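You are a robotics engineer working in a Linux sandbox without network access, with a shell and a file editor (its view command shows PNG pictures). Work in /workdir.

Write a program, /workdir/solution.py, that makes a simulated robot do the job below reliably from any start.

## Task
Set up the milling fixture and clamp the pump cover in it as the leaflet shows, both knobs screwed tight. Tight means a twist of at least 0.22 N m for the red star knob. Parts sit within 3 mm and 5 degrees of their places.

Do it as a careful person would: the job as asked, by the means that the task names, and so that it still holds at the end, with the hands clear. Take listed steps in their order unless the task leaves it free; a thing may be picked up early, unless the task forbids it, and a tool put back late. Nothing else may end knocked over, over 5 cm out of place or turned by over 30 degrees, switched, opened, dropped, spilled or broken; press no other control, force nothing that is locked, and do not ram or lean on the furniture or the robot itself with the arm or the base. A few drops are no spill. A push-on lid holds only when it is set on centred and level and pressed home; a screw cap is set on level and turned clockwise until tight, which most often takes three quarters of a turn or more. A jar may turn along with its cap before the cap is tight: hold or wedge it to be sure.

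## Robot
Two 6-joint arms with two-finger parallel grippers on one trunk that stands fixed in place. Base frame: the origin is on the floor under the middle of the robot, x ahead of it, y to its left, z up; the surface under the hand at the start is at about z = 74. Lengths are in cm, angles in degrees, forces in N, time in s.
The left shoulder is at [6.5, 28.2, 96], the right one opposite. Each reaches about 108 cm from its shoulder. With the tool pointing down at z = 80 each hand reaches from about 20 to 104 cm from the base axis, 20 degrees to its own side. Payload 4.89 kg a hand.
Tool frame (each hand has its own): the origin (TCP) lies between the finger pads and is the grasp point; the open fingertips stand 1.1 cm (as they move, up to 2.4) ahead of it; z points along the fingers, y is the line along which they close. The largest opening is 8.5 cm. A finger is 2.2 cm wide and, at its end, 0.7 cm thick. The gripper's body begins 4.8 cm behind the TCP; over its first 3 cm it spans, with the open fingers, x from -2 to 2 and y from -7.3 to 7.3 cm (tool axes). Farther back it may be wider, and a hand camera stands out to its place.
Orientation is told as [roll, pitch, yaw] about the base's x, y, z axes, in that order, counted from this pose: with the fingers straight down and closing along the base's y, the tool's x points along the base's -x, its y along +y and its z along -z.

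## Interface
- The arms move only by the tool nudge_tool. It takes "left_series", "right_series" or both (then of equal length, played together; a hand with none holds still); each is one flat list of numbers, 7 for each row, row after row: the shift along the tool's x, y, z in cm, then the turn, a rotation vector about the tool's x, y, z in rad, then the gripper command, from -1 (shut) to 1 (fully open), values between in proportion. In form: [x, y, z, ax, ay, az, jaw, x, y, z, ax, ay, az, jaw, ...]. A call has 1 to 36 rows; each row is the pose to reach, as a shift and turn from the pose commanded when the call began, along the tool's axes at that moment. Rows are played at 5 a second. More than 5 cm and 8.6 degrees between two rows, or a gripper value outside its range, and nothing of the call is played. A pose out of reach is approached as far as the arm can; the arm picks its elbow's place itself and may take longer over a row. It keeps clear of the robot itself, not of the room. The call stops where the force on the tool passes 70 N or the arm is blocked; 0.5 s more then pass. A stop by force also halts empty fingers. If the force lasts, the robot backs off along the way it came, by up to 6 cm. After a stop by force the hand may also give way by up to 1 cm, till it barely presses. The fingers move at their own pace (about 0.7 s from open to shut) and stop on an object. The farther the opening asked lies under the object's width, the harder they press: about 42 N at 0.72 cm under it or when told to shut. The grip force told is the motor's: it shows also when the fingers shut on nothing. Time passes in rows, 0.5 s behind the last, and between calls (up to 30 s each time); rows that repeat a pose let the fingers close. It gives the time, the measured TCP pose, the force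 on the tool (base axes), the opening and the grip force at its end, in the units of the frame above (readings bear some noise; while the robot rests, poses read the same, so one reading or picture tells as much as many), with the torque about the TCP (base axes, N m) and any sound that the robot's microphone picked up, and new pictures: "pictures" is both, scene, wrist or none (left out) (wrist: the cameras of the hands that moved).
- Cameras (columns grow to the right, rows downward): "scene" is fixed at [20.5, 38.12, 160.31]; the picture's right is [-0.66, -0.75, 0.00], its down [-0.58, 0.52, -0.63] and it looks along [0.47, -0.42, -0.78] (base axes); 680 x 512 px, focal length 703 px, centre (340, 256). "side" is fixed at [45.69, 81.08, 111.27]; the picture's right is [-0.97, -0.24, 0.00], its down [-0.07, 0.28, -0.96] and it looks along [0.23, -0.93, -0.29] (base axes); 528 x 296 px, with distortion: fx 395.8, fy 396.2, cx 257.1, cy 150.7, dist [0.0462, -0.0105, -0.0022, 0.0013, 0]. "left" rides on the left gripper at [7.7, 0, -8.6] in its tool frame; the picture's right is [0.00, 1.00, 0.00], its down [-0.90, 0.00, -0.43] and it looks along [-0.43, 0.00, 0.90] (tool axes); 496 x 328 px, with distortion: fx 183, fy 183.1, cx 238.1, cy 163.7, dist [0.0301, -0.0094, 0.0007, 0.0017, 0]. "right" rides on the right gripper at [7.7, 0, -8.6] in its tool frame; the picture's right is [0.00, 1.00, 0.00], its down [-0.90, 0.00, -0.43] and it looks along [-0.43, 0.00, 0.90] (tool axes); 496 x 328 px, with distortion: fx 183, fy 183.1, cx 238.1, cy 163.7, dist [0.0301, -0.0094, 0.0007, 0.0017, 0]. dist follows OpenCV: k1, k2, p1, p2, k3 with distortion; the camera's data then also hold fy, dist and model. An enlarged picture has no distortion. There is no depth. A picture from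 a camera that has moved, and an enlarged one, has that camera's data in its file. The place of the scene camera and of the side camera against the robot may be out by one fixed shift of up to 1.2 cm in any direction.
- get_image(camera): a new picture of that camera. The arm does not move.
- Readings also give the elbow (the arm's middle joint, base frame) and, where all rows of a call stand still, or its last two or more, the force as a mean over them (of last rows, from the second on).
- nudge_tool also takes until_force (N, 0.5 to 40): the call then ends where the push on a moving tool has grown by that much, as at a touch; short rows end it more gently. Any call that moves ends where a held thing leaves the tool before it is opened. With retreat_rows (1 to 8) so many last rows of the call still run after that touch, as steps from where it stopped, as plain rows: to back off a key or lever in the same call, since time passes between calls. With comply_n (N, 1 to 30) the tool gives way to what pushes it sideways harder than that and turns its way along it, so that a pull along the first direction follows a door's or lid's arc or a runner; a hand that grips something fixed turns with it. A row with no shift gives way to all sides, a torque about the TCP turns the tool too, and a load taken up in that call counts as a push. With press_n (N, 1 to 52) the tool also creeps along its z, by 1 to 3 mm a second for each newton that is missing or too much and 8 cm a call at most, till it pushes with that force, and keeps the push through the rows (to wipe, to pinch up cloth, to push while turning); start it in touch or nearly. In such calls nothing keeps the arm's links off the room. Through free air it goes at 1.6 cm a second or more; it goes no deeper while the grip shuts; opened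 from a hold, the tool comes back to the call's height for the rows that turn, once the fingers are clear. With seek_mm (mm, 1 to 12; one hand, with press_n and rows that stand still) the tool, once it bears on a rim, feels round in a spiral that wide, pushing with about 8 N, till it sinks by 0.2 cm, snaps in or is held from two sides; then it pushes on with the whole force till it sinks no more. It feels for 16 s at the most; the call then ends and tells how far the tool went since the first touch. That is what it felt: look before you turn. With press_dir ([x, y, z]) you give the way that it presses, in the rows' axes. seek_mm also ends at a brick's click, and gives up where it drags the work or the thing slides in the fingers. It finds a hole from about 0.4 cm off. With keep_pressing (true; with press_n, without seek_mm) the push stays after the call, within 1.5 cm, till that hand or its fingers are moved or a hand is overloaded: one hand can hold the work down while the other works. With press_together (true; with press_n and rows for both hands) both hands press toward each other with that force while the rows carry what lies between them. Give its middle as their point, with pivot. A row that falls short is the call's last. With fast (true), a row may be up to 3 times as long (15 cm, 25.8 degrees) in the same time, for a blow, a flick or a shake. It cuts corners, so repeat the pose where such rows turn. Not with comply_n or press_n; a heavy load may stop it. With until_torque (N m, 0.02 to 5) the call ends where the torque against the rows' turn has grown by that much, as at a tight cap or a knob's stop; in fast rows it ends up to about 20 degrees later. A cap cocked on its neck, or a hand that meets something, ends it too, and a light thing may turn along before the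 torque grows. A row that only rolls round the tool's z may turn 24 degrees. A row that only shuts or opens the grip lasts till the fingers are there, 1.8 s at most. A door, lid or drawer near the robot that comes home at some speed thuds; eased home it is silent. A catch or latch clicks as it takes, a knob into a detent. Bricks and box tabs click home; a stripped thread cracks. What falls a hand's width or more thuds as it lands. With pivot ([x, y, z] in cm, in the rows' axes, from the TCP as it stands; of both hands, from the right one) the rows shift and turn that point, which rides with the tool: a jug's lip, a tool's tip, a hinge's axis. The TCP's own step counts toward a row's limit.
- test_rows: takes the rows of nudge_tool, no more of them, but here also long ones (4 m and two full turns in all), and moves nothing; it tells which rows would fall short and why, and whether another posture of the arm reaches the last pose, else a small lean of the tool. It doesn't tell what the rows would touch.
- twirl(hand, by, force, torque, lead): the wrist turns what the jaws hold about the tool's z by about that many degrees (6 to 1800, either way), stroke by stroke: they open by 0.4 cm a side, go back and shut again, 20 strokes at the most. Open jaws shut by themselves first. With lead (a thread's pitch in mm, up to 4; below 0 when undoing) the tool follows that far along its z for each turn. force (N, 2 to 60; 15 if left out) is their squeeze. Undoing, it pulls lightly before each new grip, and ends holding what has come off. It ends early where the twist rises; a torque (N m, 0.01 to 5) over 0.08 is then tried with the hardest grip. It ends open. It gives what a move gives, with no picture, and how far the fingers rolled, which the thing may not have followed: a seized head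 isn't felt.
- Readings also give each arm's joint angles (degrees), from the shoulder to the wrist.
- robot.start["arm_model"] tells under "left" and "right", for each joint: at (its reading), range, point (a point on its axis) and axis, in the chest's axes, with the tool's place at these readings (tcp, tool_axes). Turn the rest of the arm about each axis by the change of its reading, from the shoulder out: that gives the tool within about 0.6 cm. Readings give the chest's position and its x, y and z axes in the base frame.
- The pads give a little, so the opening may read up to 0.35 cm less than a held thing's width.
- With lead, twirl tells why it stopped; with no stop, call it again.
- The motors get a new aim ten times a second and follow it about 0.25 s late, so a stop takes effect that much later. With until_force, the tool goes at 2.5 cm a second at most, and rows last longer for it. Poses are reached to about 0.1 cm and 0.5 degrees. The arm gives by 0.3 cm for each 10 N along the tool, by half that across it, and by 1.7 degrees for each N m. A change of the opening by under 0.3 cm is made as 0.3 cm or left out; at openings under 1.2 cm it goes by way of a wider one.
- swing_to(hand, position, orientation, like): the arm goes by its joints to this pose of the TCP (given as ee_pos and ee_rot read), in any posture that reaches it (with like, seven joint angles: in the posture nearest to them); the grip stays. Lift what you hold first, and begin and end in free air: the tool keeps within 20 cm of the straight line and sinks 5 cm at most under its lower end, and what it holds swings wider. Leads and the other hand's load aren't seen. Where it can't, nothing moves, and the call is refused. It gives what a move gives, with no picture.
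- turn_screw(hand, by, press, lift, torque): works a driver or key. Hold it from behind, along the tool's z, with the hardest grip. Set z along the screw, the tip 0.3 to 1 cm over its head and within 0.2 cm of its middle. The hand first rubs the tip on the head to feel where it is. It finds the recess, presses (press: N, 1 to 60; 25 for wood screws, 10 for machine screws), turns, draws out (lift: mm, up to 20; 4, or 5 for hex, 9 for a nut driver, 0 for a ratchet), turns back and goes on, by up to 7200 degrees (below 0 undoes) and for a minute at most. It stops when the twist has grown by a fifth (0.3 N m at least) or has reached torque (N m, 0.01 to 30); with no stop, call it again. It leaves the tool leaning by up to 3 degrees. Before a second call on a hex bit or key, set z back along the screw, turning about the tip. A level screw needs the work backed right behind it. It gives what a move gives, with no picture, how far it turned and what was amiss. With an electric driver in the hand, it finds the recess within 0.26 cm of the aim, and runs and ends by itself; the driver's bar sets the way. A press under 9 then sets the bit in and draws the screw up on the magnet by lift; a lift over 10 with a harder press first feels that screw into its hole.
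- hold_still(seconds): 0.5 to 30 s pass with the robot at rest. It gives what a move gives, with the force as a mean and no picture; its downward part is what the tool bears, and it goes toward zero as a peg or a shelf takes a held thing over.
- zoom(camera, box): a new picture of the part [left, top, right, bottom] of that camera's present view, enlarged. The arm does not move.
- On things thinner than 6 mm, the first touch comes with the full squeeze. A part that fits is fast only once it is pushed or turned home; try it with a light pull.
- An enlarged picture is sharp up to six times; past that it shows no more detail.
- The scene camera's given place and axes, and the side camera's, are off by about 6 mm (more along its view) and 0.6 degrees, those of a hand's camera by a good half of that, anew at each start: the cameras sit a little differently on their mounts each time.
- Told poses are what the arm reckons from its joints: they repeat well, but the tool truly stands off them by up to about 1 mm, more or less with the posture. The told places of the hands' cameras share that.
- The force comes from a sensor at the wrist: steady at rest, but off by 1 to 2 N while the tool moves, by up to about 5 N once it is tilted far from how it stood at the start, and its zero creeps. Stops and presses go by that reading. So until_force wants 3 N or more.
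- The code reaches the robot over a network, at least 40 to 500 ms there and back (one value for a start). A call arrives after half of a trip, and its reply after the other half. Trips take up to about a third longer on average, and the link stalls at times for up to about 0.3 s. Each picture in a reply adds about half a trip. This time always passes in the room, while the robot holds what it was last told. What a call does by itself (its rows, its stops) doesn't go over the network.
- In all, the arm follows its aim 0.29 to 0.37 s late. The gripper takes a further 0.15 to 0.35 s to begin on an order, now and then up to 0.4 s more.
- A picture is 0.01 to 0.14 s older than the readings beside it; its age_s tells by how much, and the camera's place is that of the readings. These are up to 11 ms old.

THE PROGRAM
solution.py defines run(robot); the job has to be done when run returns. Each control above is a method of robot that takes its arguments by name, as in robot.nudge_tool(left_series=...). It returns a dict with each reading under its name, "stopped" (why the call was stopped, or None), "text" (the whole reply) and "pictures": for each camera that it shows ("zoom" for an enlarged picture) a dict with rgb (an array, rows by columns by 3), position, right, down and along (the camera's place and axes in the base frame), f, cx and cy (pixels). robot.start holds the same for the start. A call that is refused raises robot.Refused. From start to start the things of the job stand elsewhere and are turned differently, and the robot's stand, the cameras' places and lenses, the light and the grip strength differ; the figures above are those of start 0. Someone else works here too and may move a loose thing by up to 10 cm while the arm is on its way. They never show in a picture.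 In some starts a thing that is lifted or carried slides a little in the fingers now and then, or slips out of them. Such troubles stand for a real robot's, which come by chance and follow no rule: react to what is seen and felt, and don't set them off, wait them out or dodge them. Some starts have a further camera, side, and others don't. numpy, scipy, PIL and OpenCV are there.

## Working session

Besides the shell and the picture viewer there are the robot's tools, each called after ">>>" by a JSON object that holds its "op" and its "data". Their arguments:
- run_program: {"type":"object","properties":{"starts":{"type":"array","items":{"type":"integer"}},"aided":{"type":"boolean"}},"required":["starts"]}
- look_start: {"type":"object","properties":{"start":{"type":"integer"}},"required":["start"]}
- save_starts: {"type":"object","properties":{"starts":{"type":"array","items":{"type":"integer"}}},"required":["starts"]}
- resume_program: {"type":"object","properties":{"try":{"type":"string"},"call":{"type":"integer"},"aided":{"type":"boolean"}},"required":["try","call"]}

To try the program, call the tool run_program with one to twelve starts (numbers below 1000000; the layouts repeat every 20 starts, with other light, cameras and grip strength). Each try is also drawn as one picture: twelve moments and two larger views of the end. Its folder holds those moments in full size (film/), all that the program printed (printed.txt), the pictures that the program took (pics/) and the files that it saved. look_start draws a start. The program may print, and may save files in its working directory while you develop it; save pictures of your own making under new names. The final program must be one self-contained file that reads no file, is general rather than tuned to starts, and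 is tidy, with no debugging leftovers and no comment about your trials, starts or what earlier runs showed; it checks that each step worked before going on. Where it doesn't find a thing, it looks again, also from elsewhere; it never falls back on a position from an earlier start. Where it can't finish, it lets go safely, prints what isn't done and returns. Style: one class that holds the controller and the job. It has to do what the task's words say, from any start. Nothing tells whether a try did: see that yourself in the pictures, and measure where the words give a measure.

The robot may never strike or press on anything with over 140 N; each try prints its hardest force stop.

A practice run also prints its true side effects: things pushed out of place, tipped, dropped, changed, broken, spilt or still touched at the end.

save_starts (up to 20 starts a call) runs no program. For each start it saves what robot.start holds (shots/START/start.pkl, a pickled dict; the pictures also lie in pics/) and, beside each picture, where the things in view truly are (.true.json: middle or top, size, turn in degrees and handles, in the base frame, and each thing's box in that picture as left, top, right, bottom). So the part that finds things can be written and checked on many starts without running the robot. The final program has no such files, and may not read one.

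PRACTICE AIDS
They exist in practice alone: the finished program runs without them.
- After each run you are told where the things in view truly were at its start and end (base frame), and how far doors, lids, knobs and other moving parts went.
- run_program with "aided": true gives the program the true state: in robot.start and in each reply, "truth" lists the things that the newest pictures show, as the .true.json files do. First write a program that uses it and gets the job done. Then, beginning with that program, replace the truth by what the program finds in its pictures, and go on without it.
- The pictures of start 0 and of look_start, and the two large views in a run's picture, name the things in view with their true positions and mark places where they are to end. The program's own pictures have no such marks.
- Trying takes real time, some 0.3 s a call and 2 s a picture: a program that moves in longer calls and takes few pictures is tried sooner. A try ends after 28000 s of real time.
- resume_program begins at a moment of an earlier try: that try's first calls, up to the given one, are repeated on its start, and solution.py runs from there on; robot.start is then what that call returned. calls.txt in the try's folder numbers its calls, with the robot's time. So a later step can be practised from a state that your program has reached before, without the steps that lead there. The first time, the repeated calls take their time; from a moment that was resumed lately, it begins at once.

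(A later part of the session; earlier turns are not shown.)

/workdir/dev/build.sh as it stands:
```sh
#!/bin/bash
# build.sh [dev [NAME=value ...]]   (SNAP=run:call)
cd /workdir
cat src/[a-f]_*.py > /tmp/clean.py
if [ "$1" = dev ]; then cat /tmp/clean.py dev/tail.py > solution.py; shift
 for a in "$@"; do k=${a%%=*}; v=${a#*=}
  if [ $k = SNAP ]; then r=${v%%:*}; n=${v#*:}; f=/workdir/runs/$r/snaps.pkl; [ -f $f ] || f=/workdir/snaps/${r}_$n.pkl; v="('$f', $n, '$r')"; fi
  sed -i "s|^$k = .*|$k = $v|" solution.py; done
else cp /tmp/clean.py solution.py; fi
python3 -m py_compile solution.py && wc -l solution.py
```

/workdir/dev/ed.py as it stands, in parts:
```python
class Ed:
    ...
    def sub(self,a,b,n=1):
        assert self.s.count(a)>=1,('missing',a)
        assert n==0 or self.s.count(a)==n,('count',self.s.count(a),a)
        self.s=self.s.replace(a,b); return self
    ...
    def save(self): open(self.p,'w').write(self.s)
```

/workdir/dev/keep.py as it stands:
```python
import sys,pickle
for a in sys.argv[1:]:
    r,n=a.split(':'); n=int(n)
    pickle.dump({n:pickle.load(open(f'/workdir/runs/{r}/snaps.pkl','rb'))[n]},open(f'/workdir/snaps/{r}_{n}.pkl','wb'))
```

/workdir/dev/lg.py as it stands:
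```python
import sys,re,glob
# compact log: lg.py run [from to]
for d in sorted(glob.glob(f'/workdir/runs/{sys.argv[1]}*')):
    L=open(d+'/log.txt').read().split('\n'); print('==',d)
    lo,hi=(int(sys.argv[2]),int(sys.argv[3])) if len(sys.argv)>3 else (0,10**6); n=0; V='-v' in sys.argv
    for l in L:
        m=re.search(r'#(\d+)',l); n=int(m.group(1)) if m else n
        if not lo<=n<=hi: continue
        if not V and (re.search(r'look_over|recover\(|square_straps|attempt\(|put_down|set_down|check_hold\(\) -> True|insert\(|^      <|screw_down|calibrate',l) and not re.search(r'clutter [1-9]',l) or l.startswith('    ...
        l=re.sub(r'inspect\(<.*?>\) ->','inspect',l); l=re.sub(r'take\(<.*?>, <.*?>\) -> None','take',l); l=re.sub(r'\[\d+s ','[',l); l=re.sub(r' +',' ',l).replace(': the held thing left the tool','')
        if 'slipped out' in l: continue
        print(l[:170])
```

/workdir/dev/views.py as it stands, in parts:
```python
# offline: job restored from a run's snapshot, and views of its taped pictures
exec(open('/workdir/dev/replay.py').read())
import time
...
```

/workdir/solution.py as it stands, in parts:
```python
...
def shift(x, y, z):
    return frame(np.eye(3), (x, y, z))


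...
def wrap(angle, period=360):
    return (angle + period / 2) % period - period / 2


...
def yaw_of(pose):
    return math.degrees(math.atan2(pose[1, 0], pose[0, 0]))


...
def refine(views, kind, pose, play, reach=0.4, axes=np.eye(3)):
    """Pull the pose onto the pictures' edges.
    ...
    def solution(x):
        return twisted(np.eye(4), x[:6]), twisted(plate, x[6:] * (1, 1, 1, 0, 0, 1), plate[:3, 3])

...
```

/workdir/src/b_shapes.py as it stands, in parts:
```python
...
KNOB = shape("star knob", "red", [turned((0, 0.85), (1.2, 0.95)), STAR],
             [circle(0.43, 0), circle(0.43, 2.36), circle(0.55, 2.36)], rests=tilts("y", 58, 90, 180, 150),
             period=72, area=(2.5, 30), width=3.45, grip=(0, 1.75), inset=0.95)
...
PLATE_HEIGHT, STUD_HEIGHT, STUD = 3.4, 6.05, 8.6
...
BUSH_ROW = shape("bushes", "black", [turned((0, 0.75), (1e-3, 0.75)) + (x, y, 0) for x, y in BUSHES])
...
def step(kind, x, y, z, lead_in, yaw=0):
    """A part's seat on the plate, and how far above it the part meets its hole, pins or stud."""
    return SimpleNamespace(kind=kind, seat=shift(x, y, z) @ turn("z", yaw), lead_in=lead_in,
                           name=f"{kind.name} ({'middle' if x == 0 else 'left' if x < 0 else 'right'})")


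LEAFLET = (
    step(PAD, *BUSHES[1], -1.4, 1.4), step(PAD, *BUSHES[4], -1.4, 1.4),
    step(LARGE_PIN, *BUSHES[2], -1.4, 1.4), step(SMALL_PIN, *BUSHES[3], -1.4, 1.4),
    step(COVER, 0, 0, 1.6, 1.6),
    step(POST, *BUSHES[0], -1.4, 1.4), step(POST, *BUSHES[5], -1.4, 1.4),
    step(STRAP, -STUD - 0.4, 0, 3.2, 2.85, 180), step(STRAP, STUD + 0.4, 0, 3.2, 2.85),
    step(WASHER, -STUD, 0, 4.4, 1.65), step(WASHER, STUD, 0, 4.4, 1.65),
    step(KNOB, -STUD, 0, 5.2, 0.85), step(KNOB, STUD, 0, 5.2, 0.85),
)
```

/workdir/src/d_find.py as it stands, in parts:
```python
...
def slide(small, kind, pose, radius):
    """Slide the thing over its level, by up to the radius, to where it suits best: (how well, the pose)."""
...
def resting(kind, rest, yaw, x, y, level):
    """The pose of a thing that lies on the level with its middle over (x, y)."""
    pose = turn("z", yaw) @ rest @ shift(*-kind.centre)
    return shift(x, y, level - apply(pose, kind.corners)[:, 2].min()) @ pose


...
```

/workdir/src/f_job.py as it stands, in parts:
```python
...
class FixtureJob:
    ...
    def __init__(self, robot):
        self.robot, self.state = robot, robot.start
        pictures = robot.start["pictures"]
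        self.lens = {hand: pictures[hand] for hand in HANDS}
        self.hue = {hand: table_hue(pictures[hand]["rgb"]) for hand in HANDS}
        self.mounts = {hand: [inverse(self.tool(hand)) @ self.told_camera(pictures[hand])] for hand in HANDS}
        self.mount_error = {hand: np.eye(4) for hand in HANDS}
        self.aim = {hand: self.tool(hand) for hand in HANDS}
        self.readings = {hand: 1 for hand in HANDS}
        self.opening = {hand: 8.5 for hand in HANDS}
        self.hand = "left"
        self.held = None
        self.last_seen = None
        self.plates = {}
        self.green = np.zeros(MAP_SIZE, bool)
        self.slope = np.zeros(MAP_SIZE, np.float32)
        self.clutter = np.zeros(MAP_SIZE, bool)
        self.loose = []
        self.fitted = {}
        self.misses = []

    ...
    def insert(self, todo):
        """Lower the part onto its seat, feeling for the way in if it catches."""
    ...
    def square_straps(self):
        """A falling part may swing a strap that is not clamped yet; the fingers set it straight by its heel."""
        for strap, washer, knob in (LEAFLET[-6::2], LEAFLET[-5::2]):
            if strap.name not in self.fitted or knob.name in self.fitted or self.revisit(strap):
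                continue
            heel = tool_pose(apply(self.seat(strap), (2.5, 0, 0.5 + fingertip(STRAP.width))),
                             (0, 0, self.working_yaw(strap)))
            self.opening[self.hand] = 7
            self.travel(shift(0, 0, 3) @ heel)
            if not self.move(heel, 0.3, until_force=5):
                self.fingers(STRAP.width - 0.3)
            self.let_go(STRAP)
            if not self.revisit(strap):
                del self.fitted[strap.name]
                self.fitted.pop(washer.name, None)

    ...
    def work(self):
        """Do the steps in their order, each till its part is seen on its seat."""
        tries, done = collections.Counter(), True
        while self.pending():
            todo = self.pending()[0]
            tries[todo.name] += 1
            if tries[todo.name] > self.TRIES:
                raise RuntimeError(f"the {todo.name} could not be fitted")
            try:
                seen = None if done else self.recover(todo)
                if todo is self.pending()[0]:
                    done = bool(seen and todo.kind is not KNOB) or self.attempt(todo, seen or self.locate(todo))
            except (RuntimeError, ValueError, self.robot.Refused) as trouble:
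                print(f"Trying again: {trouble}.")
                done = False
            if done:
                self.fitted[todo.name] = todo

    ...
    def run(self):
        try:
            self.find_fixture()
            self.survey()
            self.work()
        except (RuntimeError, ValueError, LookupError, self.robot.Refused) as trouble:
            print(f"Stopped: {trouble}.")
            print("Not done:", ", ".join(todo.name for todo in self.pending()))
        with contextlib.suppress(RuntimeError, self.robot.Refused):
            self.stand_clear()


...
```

```bash
cd /workdir; python3 dev/keep.py 027_start131:591; dev/build.sh dev TMAX=3200; sed -n 588,594p runs/027_start131/calls.txt | cut -c1-150
```

```text
1875 solution.py
588 1428.8 s nudge_tool
589 1429.1 s zoom
590 1432.9 s nudge_tool
591 1433.3 s zoom
592 1438.1 s nudge_tool
593 1438.4 s zoom
594 1444.5 s nudge_tool
```

>>> {"op": "resume_program", "data": {"try": "027_start131", "call": 591}}

```text
start 131: the program ran to its end; ended at 3338 s after 653 calls; force stops 0; side effects: none; picture: runs/028_start131/film.png
truly, at the start (base frame, cm): rest pad middle [69.8, 15.4, 75.5], turned -123.0 degrees; heel post middle [64.0, 18.9, 76.3], turned -6.0 degrees; rest pad middle [63.1, 38.9, 75.5], turned -59.0 degrees; heel post middle [45.3, 37.0, 76.3], turned -90.0 degrees; large locating pin middle [71.0, 25.8, 76.3], turned 136.0 degrees; small locating pin middle [70.2, 5.2, 76.3], turned 82.0 degrees; aluminium pump cover middle [43.1, 13.5, 74.8], turned -115.0 degrees; strap clamp middle [39.9, -1.3, 74.6], turned 83.0 degrees; thick washer middle [58.9, -23.0, 74.4], turned 128.0 degrees; strap clamp middle [70.7, -8.7, 74.6], turned 68.0 degrees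; thick washer middle [53.7, -22.0, 74.4], turned -122.0 degrees; red star knob middle [42.9, -30.1, 75.1], turned 63.0 degrees; red star knob middle [48.7, -20.6, 75.1], turned -80.0 degrees; white pin stand middle [56.5, 28.0, 75.0], turned -90.0 degrees; leaflet middle [88.7, -7.2, 87.3], turned -96.0 degrees
truly, at the end (base frame, cm): rest pad middle [57.5, 5.4, 77.5], turned 149.0 degrees; heel post middle [57.5, 11.8, 78.3], turned -82.0 degrees; rest pad middle [57.5, -5.4, 77.5], turned 22.0 degrees; heel post middle [57.5, -11.8, 78.3], turned -11.0 degrees; large locating pin middle [56.7, 2.0, 78.3], turned -137.0 degrees; small locating pin middle [58.4, -2.2, 78.3], turned 10.0 degrees; aluminium pump cover middle [57.5, 0.0, 79.8], turned -91.0 degrees; strap clamp middle [57.5, -9.1, 81.2], turned -90.0 degrees; thick washer middle [57.5, 8.6, 82.2], turned -151.0 degrees; strap clamp middle [57.5, 8.9, 81.2], turned 90.0 degrees; thick washer middle [57.4, -8.6, 82.2], turned 133.0 degrees; red star knob middle [41.3, -34.0, 75.1], turned 116.0 degrees; red star knob middle [57.5, 8.6, 83.7], turned -30.0 degrees; white pin stand middle [56.5, 28.0, 75.0], turned -90.0 degrees; leaflet middle [88.7, -7.2, 87.3], turned -96.0 degrees
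```

```bash
cd /workdir; python3 dev/lg.py 028_start131 0 800 | grep -v -e 'on_seat' -e '^ <' -e square -e SNAP | cut -c1-140 | head -120
```

```text
== /workdir/runs/028_start131
('/workdir/snaps/027_start131_591.pkl', 591, '027_start131')
 [#9 r] inspect <washer [56.3 -7.52 78.67] tilt 90 yaw 144 q 0.71> 
 [#18 r] inspect <washer [56.32 -7.53 78.67] tilt 90 yaw 142 q 0.73> 
[#18 r] drag(<washer [56.32 -7.53 78.67] tilt 90 yaw 142 q 0.73>) ...
[#18 r] dig_out(washer (left), <washer [56.32 -7.53 78.67] tilt 90 yaw 142 q 0.73>) ...
 [#25 r] take <grip fit at [57.38 -8.73 83.33] lean 0 yaw 90 pitch 0 w 2.4 cost 0.6>
 [#40 r] take <grip fit at [57.43 8.56 83.35] lean 1 yaw 90 pitch 0 w 2.4 cost 0.6>
 [#55 r] inspect <washer [56.32 -7.53 78.69] tilt 90 yaw 138 q 0.83> 
 [#64 r] inspect <washer [56.31 -7.52 78.64] tilt 90 yaw 136 q 0.83> 
[#64 r] drag(<washer [56.31 -7.52 78.64] tilt 90 yaw 136 q 0.83>) ...
 #68 {'press_n': 5, 'until_force': 18} rows 13 pos [53.88, -10.25, 80.66] F [-0.2, -0.3, 0.2] Tz 0.01 w 0.0 
 [#76 r] inspect <washer [56.32 -7.52 78.65] tilt 90 yaw 142 q 0.84> 
 [#85 r] inspect <washer [56.31 -7.53 78.67] tilt 90 yaw 134 q 0.84> 
[#85 r] drag(<washer [56.31 -7.53 78.67] tilt 90 yaw 134 q 0.84>) ...
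 #89 {'press_n': 5, 'until_force': 18} rows 13 pos [53.29, -10.28, 80.38] F [0.9, -1.7, 2.3] Tz 0.09 w 0.0 
 [#97 r] inspect <washer [56.33 -7.51 78.66] tilt 90 yaw 139 q 0.83> 
 [#106 r] inspect <washer [56.33 -7.53 78.66] tilt 90 yaw -48 q 0.82> 
[#106 r] drag(<washer [56.33 -7.53 78.66] tilt 90 yaw -48 q 0.82>) ...
 #110 {'press_n': 5, 'until_force': 18} rows 13 pos [53.2, -10.63, 80.09] F [0.2, -1.2, 1.7] Tz 0.05 w 0.0 
 [#118 r] inspect <washer [56.35 -7.52 78.66] tilt 90 yaw -75 q 0.82> 
 [#127 r] inspect <washer [56.33 -7.52 78.69] tilt 90 yaw -25 q 0.82> 
[#127 r] drag(<washer [56.33 -7.52 78.69] tilt 90 yaw -25 q 0.82>) ...
[#127 r] dig_out(washer (left), <washer [56.33 -7.52 78.69] tilt 90 yaw -25 q 0.82>) ...
Trying again: the hands cannot get at the washer.
 [#132 r] inspect <strap [ 50.99 -27.04 74.7 ] tilt 0 yaw -177 q 0.86> 
 [#137 r] take <grip fit at [ 51.4 -27.01 76.7 ] lean 0 yaw 3 pitch 0 w 2.4 cost 0.2>
 [#147 r] inspect <strap [ 53.95 -35.96 74.64] tilt 1 yaw -8 q 0.84> 
 [#152 r] take <grip fit at [ 53.54 -35.91 76.71] lean 1 yaw -8 pitch 0 w 2.4 cost 0.2>
 [#164 r] inspect <strap [ 53.74 -36.28 75.39] tilt 90 yaw 18 q 0.83> 
 [#169 r] take <grip move at [ 53.74 -36.28 77.3 ] lean 0 yaw 18 pitch 0 w 1.2 cost 3.7>
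 [#185 r] inspect <strap [ 53.83 -36.8 74.75] tilt 0 yaw -9 q 0.84> 
 [#190 r] take <grip fit at [ 53.44 -36.74 76.71] lean 0 yaw -9 pitch 0 w 2.4 cost 0.2>
 [#204 r] inspect <washer [56.36 -7.55 78.7 ] tilt 90 yaw -49 q 0.64> 
 [#213 r] inspect <washer [56.37 -7.55 78.69] tilt 90 yaw -50 q 0.62> 
[#213 r] drag(<washer [56.37 -7.55 78.69] tilt 90 yaw -50 q 0.62>) ...
[#213 r] dig_out(washer (left), <washer [56.37 -7.55 78.69] tilt 90 yaw -50 q 0.62>) ...
 [#220 r] take <grip fit at [57.39 -8.72 83.34] lean 0 yaw 90 pitch 0 w 2.4 cost 0.6>
 [#235 r] take <grip fit at [57.33 8.44 83.32] lean 0 yaw 90 pitch 0 w 2.4 cost 0.6>
 [#250 r] inspect <washer [56.34 -7.53 78.67] tilt 90 yaw -45 q 0.81> 
 [#259 r] inspect <washer [56.34 -7.52 78.66] tilt 90 yaw -50 q 0.82> 
[#259 r] drag(<washer [56.34 -7.52 78.66] tilt 90 yaw -50 q 0.82>) ...
 #263 {'press_n': 5, 'until_force': 18} rows 13 pos [53.36, -10.23, 80.38] F [1.0, -1.4, 2.0] Tz 0.08 w 0.0 
 [#271 r] inspect <washer [56.36 -7.52 78.66] tilt 90 yaw -53 q 0.82> 
 [#280 r] inspect <washer [56.34 -7.52 78.68] tilt 90 yaw 177 q 0.83> 
[#280 r] drag(<washer [56.34 -7.52 78.68] tilt 90 yaw 177 q 0.83>) ...
 #284 {'press_n': 5, 'until_force': 18} rows 13 pos [53.13, -10.63, 80.06] F [0.7, -1.1, 1.5] Tz 0.08 w 0.0 
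 [#292 r] inspect <washer [56.34 -7.52 78.66] tilt 90 yaw 145 q 0.83> 
 [#301 r] inspect <washer [56.35 -7.52 78.67] tilt 90 yaw -52 q 0.81> 
[#301 r] drag(<washer [56.35 -7.52 78.67] tilt 90 yaw -52 q 0.81>) ...
[#301 r] dig_out(washer (left), <washer [56.35 -7.52 78.67] tilt 90 yaw -52 q 0.81>) ...
Trying again: the hands cannot get at the washer.
 [#306 r] inspect <strap [ 51.06 -27.02 74.72] tilt 0 yaw -178 q 0.86> 
 [#311 r] take <grip fit at [ 51.48 -27.01 76.71] lean 0 yaw 2 pitch 0 w 2.4 cost 0.2>
 [#321 r] inspect <strap [ 54.12 -36.02 74.69] tilt 0 yaw -8 q 0.83> 
 [#326 r] take <grip fit at [ 53.73 -35.97 76.67] lean 0 yaw -8 pitch 0 w 2.4 cost 0.2>
 [#340 r] inspect <washer [56.38 -7.57 78.69] tilt 90 yaw -54 q 0.58> 
 [#349 r] inspect <washer [56.34 -7.51 78.68] tilt 90 yaw -52 q 0.61> 
[#349 r] drag(<washer [56.34 -7.51 78.68] tilt 90 yaw -52 q 0.61>) ...
[#349 r] dig_out(washer (left), <washer [56.34 -7.51 78.68] tilt 90 yaw -52 q 0.61>) ...
 [#356 r] take <grip fit at [57.37 -8.75 83.34] lean 0 yaw 90 pitch 0 w 2.4 cost 0.6>
 [#371 r] take <grip fit at [57.32 8.51 83.35] lean 1 yaw 90 pitch 0 w 2.4 cost 0.6>
 [#386 r] inspect <washer [56.36 -7.52 78.7 ] tilt 90 yaw -53 q 0.81> 
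 [#395 r] inspect <washer [56.35 -7.5 78.66] tilt 90 yaw -55 q 0.82> 
[#395 r] drag(<washer [56.35 -7.5 78.66] tilt 90 yaw -55 q 0.82>) ...
 #399 {'press_n': 5, 'until_force': 18} rows 13 pos [53.4, -10.21, 80.26] F [1.8, -1.4, 1.8] Tz 0.08 w 0.0 
 [#407 r] inspect <washer [56.35 -7.51 78.65] tilt 90 yaw 142 q 0.82> 
 [#416 r] inspect <washer [56.36 -7.53 78.63] tilt 90 yaw 175 q 0.84> 
[#416 r] drag(<washer [56.36 -7.53 78.63] tilt 90 yaw 175 q 0.84>) ...
 #420 {'press_n': 5, 'until_force': 18} rows 13 pos [53.24, -10.6, 80.03] F [1.8, 0.0, 2.5] Tz 0.05 w 0.0 
 [#428 r] inspect <washer [56.2 -7.74 78.67] tilt 90 yaw -65 q 0.82> 
 [#437 r] inspect <washer [56.2 -7.74 78.67] tilt 90 yaw 170 q 0.82> 
[#437 r] drag(<washer [56.2 -7.74 78.67] tilt 90 yaw 170 q 0.82>) ...
 #441 {'press_n': 5, 'until_force': 18} rows 13 pos [53.46, -10.0, 80.42] F [0.2, 0.0, 0.7] Tz -0.01 w 0.0 
 [#449 r] inspect <washer [56.21 -7.74 78.64] tilt 90 yaw 135 q 0.84> 
 [#458 r] inspect <washer [56.21 -7.73 78.68] tilt 90 yaw 137 q 0.84> 
[#458 r] drag(<washer [56.21 -7.73 78.68] tilt 90 yaw 137 q 0.84>) ...
 #462 {'press_n': 5, 'until_force': 18} rows 13 pos [53.56, -10.21, 80.03] F [1.8, 0.9, 4.8] Tz -0.03 w 0.0 
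 [#470 r] inspect <washer [55.95 -8.01 78.67] tilt 90 yaw 136 q 0.86> 
 [#475 r] take <grip move at [54.49 -9.43 80.43] lean 20 yaw 44 pitch -20 w 0.8 cost 9.8>
 [#488 r] inspect <strap [ 51.05 -26.97 74.7 ] tilt 0 yaw -178 q 0.86> 
 [#493 r] take <grip fit at [ 51.46 -26.96 76.7 ] lean 0 yaw 2 pitch 0 w 2.4 cost 0.2>
 [#503 r] inspect <strap [ 54.08 -36. 74.69] tilt 0 yaw -8 q 0.84> 
 [#508 r] take <grip fit at [ 53.69 -35.94 76.67] lean 0 yaw -8 pitch 0 w 2.4 cost 0.2>
 [#518 r] inspect <washer [ 58.81 -23.04 74.54] tilt 0 yaw -1 q 0.83> 
 [#523 r] take <grip fit at [ 58.81 -23.04 76.67] lean 0 yaw 10 pitch 0 w 2.3 cost 0.2>
 [#537 r] inspect <washer [ 59.94 -30.02 75.25] tilt 90 yaw 84 q 0.83> 
 [#542 r] take <grip turn at [ 59.9 -31.08 76.77] lean 35 yaw 87 pitch 55 w 2.3 cost 3.2>
 [#555 r] inspect <washer [ 57.28 -30.03 74.51] tilt 0 yaw -0 q 0.84> 
 [#560 r] take <grip fit at [ 57.28 -30.03 76.63] lean 0 yaw 1 pitch 0 w 2.3 cost 0.2>
 [#574 r] inspect <star knob [ 44.81 -20.6 75.51] tilt 51 yaw -163 q 0.80> 
 [#579 r] take <grip turn at [ 44.42 -20.36 77.41] lean 1 yaw -32 pitch 50 w 3.5 cost 2.4>
 [#592 r] inspect <star knob [ 50.86 -24.03 75.34] tilt 0 yaw -137 q 0.89> 
 [#597 r] take <grip fit at [ 50.86 -24.04 77.24] lean 0 yaw -11 pitch 0 w 3.5 cost 0.3>
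 #602 {'press_n': 6} rows 27 pos [57.48, 8.69, 86.47] F [4.2, 1.7, 5.6] Tz 0.03 w 3.32 
 [#603 r] thread_takes() -> True 
Stopped: time up
END t 3337.7 calls 653 cpu 369
```

```bash
cd /workdir; dev/build.sh; awk 'length>120{print FILENAME": "FNR}' solution.py; python3 -m pyflakes solution.py 2>&1 | head; python3 - <<'E'
import ast,re
s=open('/workdir/solution.py').read(); t=ast.parse(s)
names=[n.name for n in ast.walk(t) if isinstance(n,ast.FunctionDef)]+[x.id for n in t.body if isinstance(n,ast.Assign) for tt in n.targets for x in ast.walk(tt) if isinstance(x,ast.Name)]
print([n for n in names if len(re.findall(r'\b'+n+r'\b',s))<2])
print([n.name for n in t.body if isinstance(n,ast.ClassDef)])
E
grep -n "#" solution.py | cut -c1-120; grep -n -i -e "start " -e "trial" -e "debug" solution.py | cut -c1-140; sed -n '/def drag/,/def held_pose/p' solution.py
```

```text
1635 solution.py
python3.13: No module named pyflakes
['__init__']
['FixtureJob']
22:# ---------------------------------------------------------------- poses
68:# ---------------------------------------------------------------- shapes of the things
203:# ---------------------------------------------------------------- fitting a shape to a picture
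312:# ---------------------------------------------------------------- finding things in a picture
546:# ---------------------------------------------------------------- the hand and the room round it
680:# ---------------------------------------------------------------- grips
776:# ---------------------------------------------------------------- the controller and the job
806:    # ------------------------------------------------------------ moving
915:    # ------------------------------------------------------------ seeing
1076:    # ------------------------------------------------------------ getting to know the room
1143:    # ------------------------------------------------------------ finding a part
1242:    # ------------------------------------------------------------ taking a part
1376:    # ------------------------------------------------------------ setting a part down on the table
1429:    # ------------------------------------------------------------ fitting a part
1546:    # ------------------------------------------------------------ the job
469:        trials = [slide(small, kind, resting(kind, rest, yaw, x, y, level), radius)
471:        trials.sort(key=lambda trial: -trial[0])
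472:        other_ways = [t for t in trials if abs(wrap(yaw_of(t[1] @ inverse(trials[0][1])))) > 90]
473:        for _, pose in trials[:1] + other_ways[:1]:
499:    trials = [slide(small, BUSH_ROW, shift(*ray * nearer) @ guess, radius) for nearer in np.arange(-0.09, 0.1, 0.015)]
500:    pose = refine([view], BUSH_ROW, max(trials, key=lambda trial: trial[0])[1], (0.3, 0.3, 0.3, 0.3, 0.3, 2), 0.4)
606:    """Poses from the start to the goal, a row apart."""
879:        start = self.aim[self.hand]
    def drag(self, seen):
        """Press the shut fingertips on a part and draw it into the open; tells whether there was room for that."""
        room, points = self.room(without=seen), apply(seen.pose, seen.kind.points)
        level, inland = points[:, 2].min() + 0.5, unit(self.work_spot() - seen.middle)
        crowded = widened(room[GAPS[-1]], 1)

        def hindrance(way):
            inside = [room[GAPS[0]][cells(points + way * share)] > np.maximum(points[:, 2], level)
                      for share in (0.25, 0.5, 0.75, 1)]
            beside = crowded[cells(points + way)] > level
            return 4 * np.mean(inside) + np.mean(beside) - 0.02 * way @ inland

        tools = pressing_poses(seen.kind, seen.pose)
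        for way, tool in itertools.product(sorted(circle(2.5, 0, count=16), key=hindrance)[:5], tools):
            if all(self.is_clear(room, shift(*way * share) @ tool, 0) for share in (0, 0.5, 1)) and self.reaches(tool):
                break
        else:
            return False
        self.opening[self.hand] = 0
        self.travel(shift(0, 0, 1.5) @ tool)
        self.move(shift(0, 0, -0.5) @ tool, 0.15, settle=0, until_force=3.5)
        self.move(shift(*way) @ self.aim[self.hand], 0.2, settle=0, press_n=5, until_force=18)
        self.rise(4)
        self.misses.append(tool)
        self.last_seen = seen.middle + way
        return True

    def get_hold(self, todo, seen):
        """Take a part with either hand; tells whether it is held. One that neither can grip is only freed."""
        grip = self.choose_grip(seen)
        if grip is None and abs(seen.middle[1]) < 25:
            self.use(next(hand for hand in HANDS if hand != self.hand))
            grip = self.choose_grip(seen)
        if grip:
            self.take(seen, grip)
        elif not self.drag(seen := self.locate(todo)):
            self.dig_out(todo, seen)
        return grip is not None

    def dig_out(self, todo, seen):
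        """Take the washers and straps off again, and put the part that has rolled under them on the table."""
        on_top = [done for done in LEAFLET[:-7:-1] if done.name in self.fitted]
        if not on_top or on_top[0].kind is KNOB or not self.on_fixture(seen) or seen.quality < 0.6:
            raise RuntimeError(f"the hands cannot get at the {seen.kind.name}")
        for done in on_top:
            seen = self.revisit(done)
            del self.fitted[done.name]
            if seen and self.get_hold(done, seen):
                self.set_down()
        for _ in range(5):
            if not self.on_fixture(seen := self.locate(todo)):
                return
            if self.get_hold(todo, seen):
                self.set_down()

    def held_pose(self):
```

```bash
cd /workdir; sed -i 's/\btrials\b/placings/g; s/\btrial\b/placing/g' src/d_find.py; cat > /tmp/e3.py <<'E'
import sys; sys.path.insert(0,'/workdir/dev')
from ed import Ed
e=Ed('d_find.py')
e.sub('''        placings = [slide(small, kind, resting(kind, rest, yaw, x, y, level), radius)
                  for yaw''','''        placings = [slide(small, kind, resting(kind, rest, yaw, x, y, level), radius)
                    for yaw''')
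e.sub('''[t for t in placings if abs(wrap(yaw_of(t[1] @''','''[p for p in placings if abs(wrap(yaw_of(p[1] @''')
e.sub('''    placings = [slide(small, BUSH_ROW, shift(*ray * nearer) @ guess, radius) for nearer in np.arange(-0.09, 0.1, 0.015)]
    pose = refine([view], BUSH_ROW, max(placings, key=lambda placing: placing[0])[1], (0.3, 0.3, 0.3, 0.3, 0.3, 2), 0.4)
''','''    _, pose = max((slide(small, BUSH_ROW, shift(*ray * nearer) @ guess, radius)
                   for nearer in np.arange(-0.09, 0.1, 0.015)), key=lambda placing: placing[0])
    pose = refine([view], BUSH_ROW, pose, (0.3, 0.3, 0.3, 0.3, 0.3, 2), 0.4)
''')
e.save()
e=Ed('b_shapes.py')
e.sub('''    step(KNOB, -STUD, 0, 5.2, 0.85), step(KNOB, STUD, 0, 5.2, 0.85),
)
''','''    step(KNOB, -STUD, 0, 5.2, 0.85), step(KNOB, STUD, 0, 5.2, 0.85),
)
ON_STUDS = LEAFLET[-6:]
''')
e.save()
e=Ed('f_job.py')
e.sub('LEAFLET[:-7:-1]','reversed(ON_STUDS)')
e.sub('(LEAFLET[-6::2], LEAFLET[-5::2])','(ON_STUDS[0::2], ON_STUDS[1::2])')
e.sub('''        self.robot, self.state = robot, robot.start
''','''        self.robot, self.state = robot, robot.start
        self.troubles = (RuntimeError, ValueError, cv2.error, robot.Refused)
''')
e.sub('except (RuntimeError, ValueError, self.robot.Refused) as trouble','except self.troubles as trouble')
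e.sub('except (RuntimeError, ValueError, LookupError, self.robot.Refused) as trouble','except (*self.troubles, LookupError) as trouble')
e.sub('contextlib.suppress(RuntimeError, self.robot.Refused)','contextlib.suppress(*self.troubles)')
e.save()
E
python3 /tmp/e3.py; dev/build.sh; awk 'length>120{print FILENAME": "FNR}' solution.py; grep -n -B2 -A3 "ON_STUDS = " solution.py; sed -n '/^def recognise/,/^def leaning/p' solution.py; md5sum solution.py; cp solution.py /tmp/final_v1.py
```

```text
1638 solution.py
199-    step(KNOB, -STUD, 0, 5.2, 0.85), step(KNOB, STUD, 0, 5.2, 0.85),
200-)
201:ON_STUDS = LEAFLET[-6:]
202-
203-
204-# ---------------------------------------------------------------- fitting a shape to a picture
def recognise(view, kind, pixel, level, radius):
    """The best sighting of a thing that rests on the level near this pixel; a flat one is also tried upside down."""
    small = close_up(view, kind, on_level(view, pixel, level + 1), radius)
    found = []
    for rest in kind.rests:
        span = kind.period if abs(rest[2, 2]) > 0.99 else 360
        height = apply(resting(kind, rest, 0, 0, 0, level), kind.centre)[2]
        x, y, _ = on_level(view, pixel, height)
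        placings = [slide(small, kind, resting(kind, rest, yaw, x, y, level), radius)
                    for yaw in np.arange(0, max(span, 1), min(15, 28 / kind.radius))]
        placings.sort(key=lambda placing: -placing[0])
        other_ways = [p for p in placings if abs(wrap(yaw_of(p[1] @ inverse(placings[0][1])))) > 90]
        for _, pose in placings[:1] + other_ways[:1]:
            found.append(sighting([view], kind, refine([view], kind, pose, FLAT, 0.3)))
        if best_of(found).quality > 0.8 and (kind.period < 360 or rest is not kind.rests[0]):
            break
    return best_of(found)


def leaning(views, seen):
1512508dbff5edad03376796160e0c40  solution.py
```

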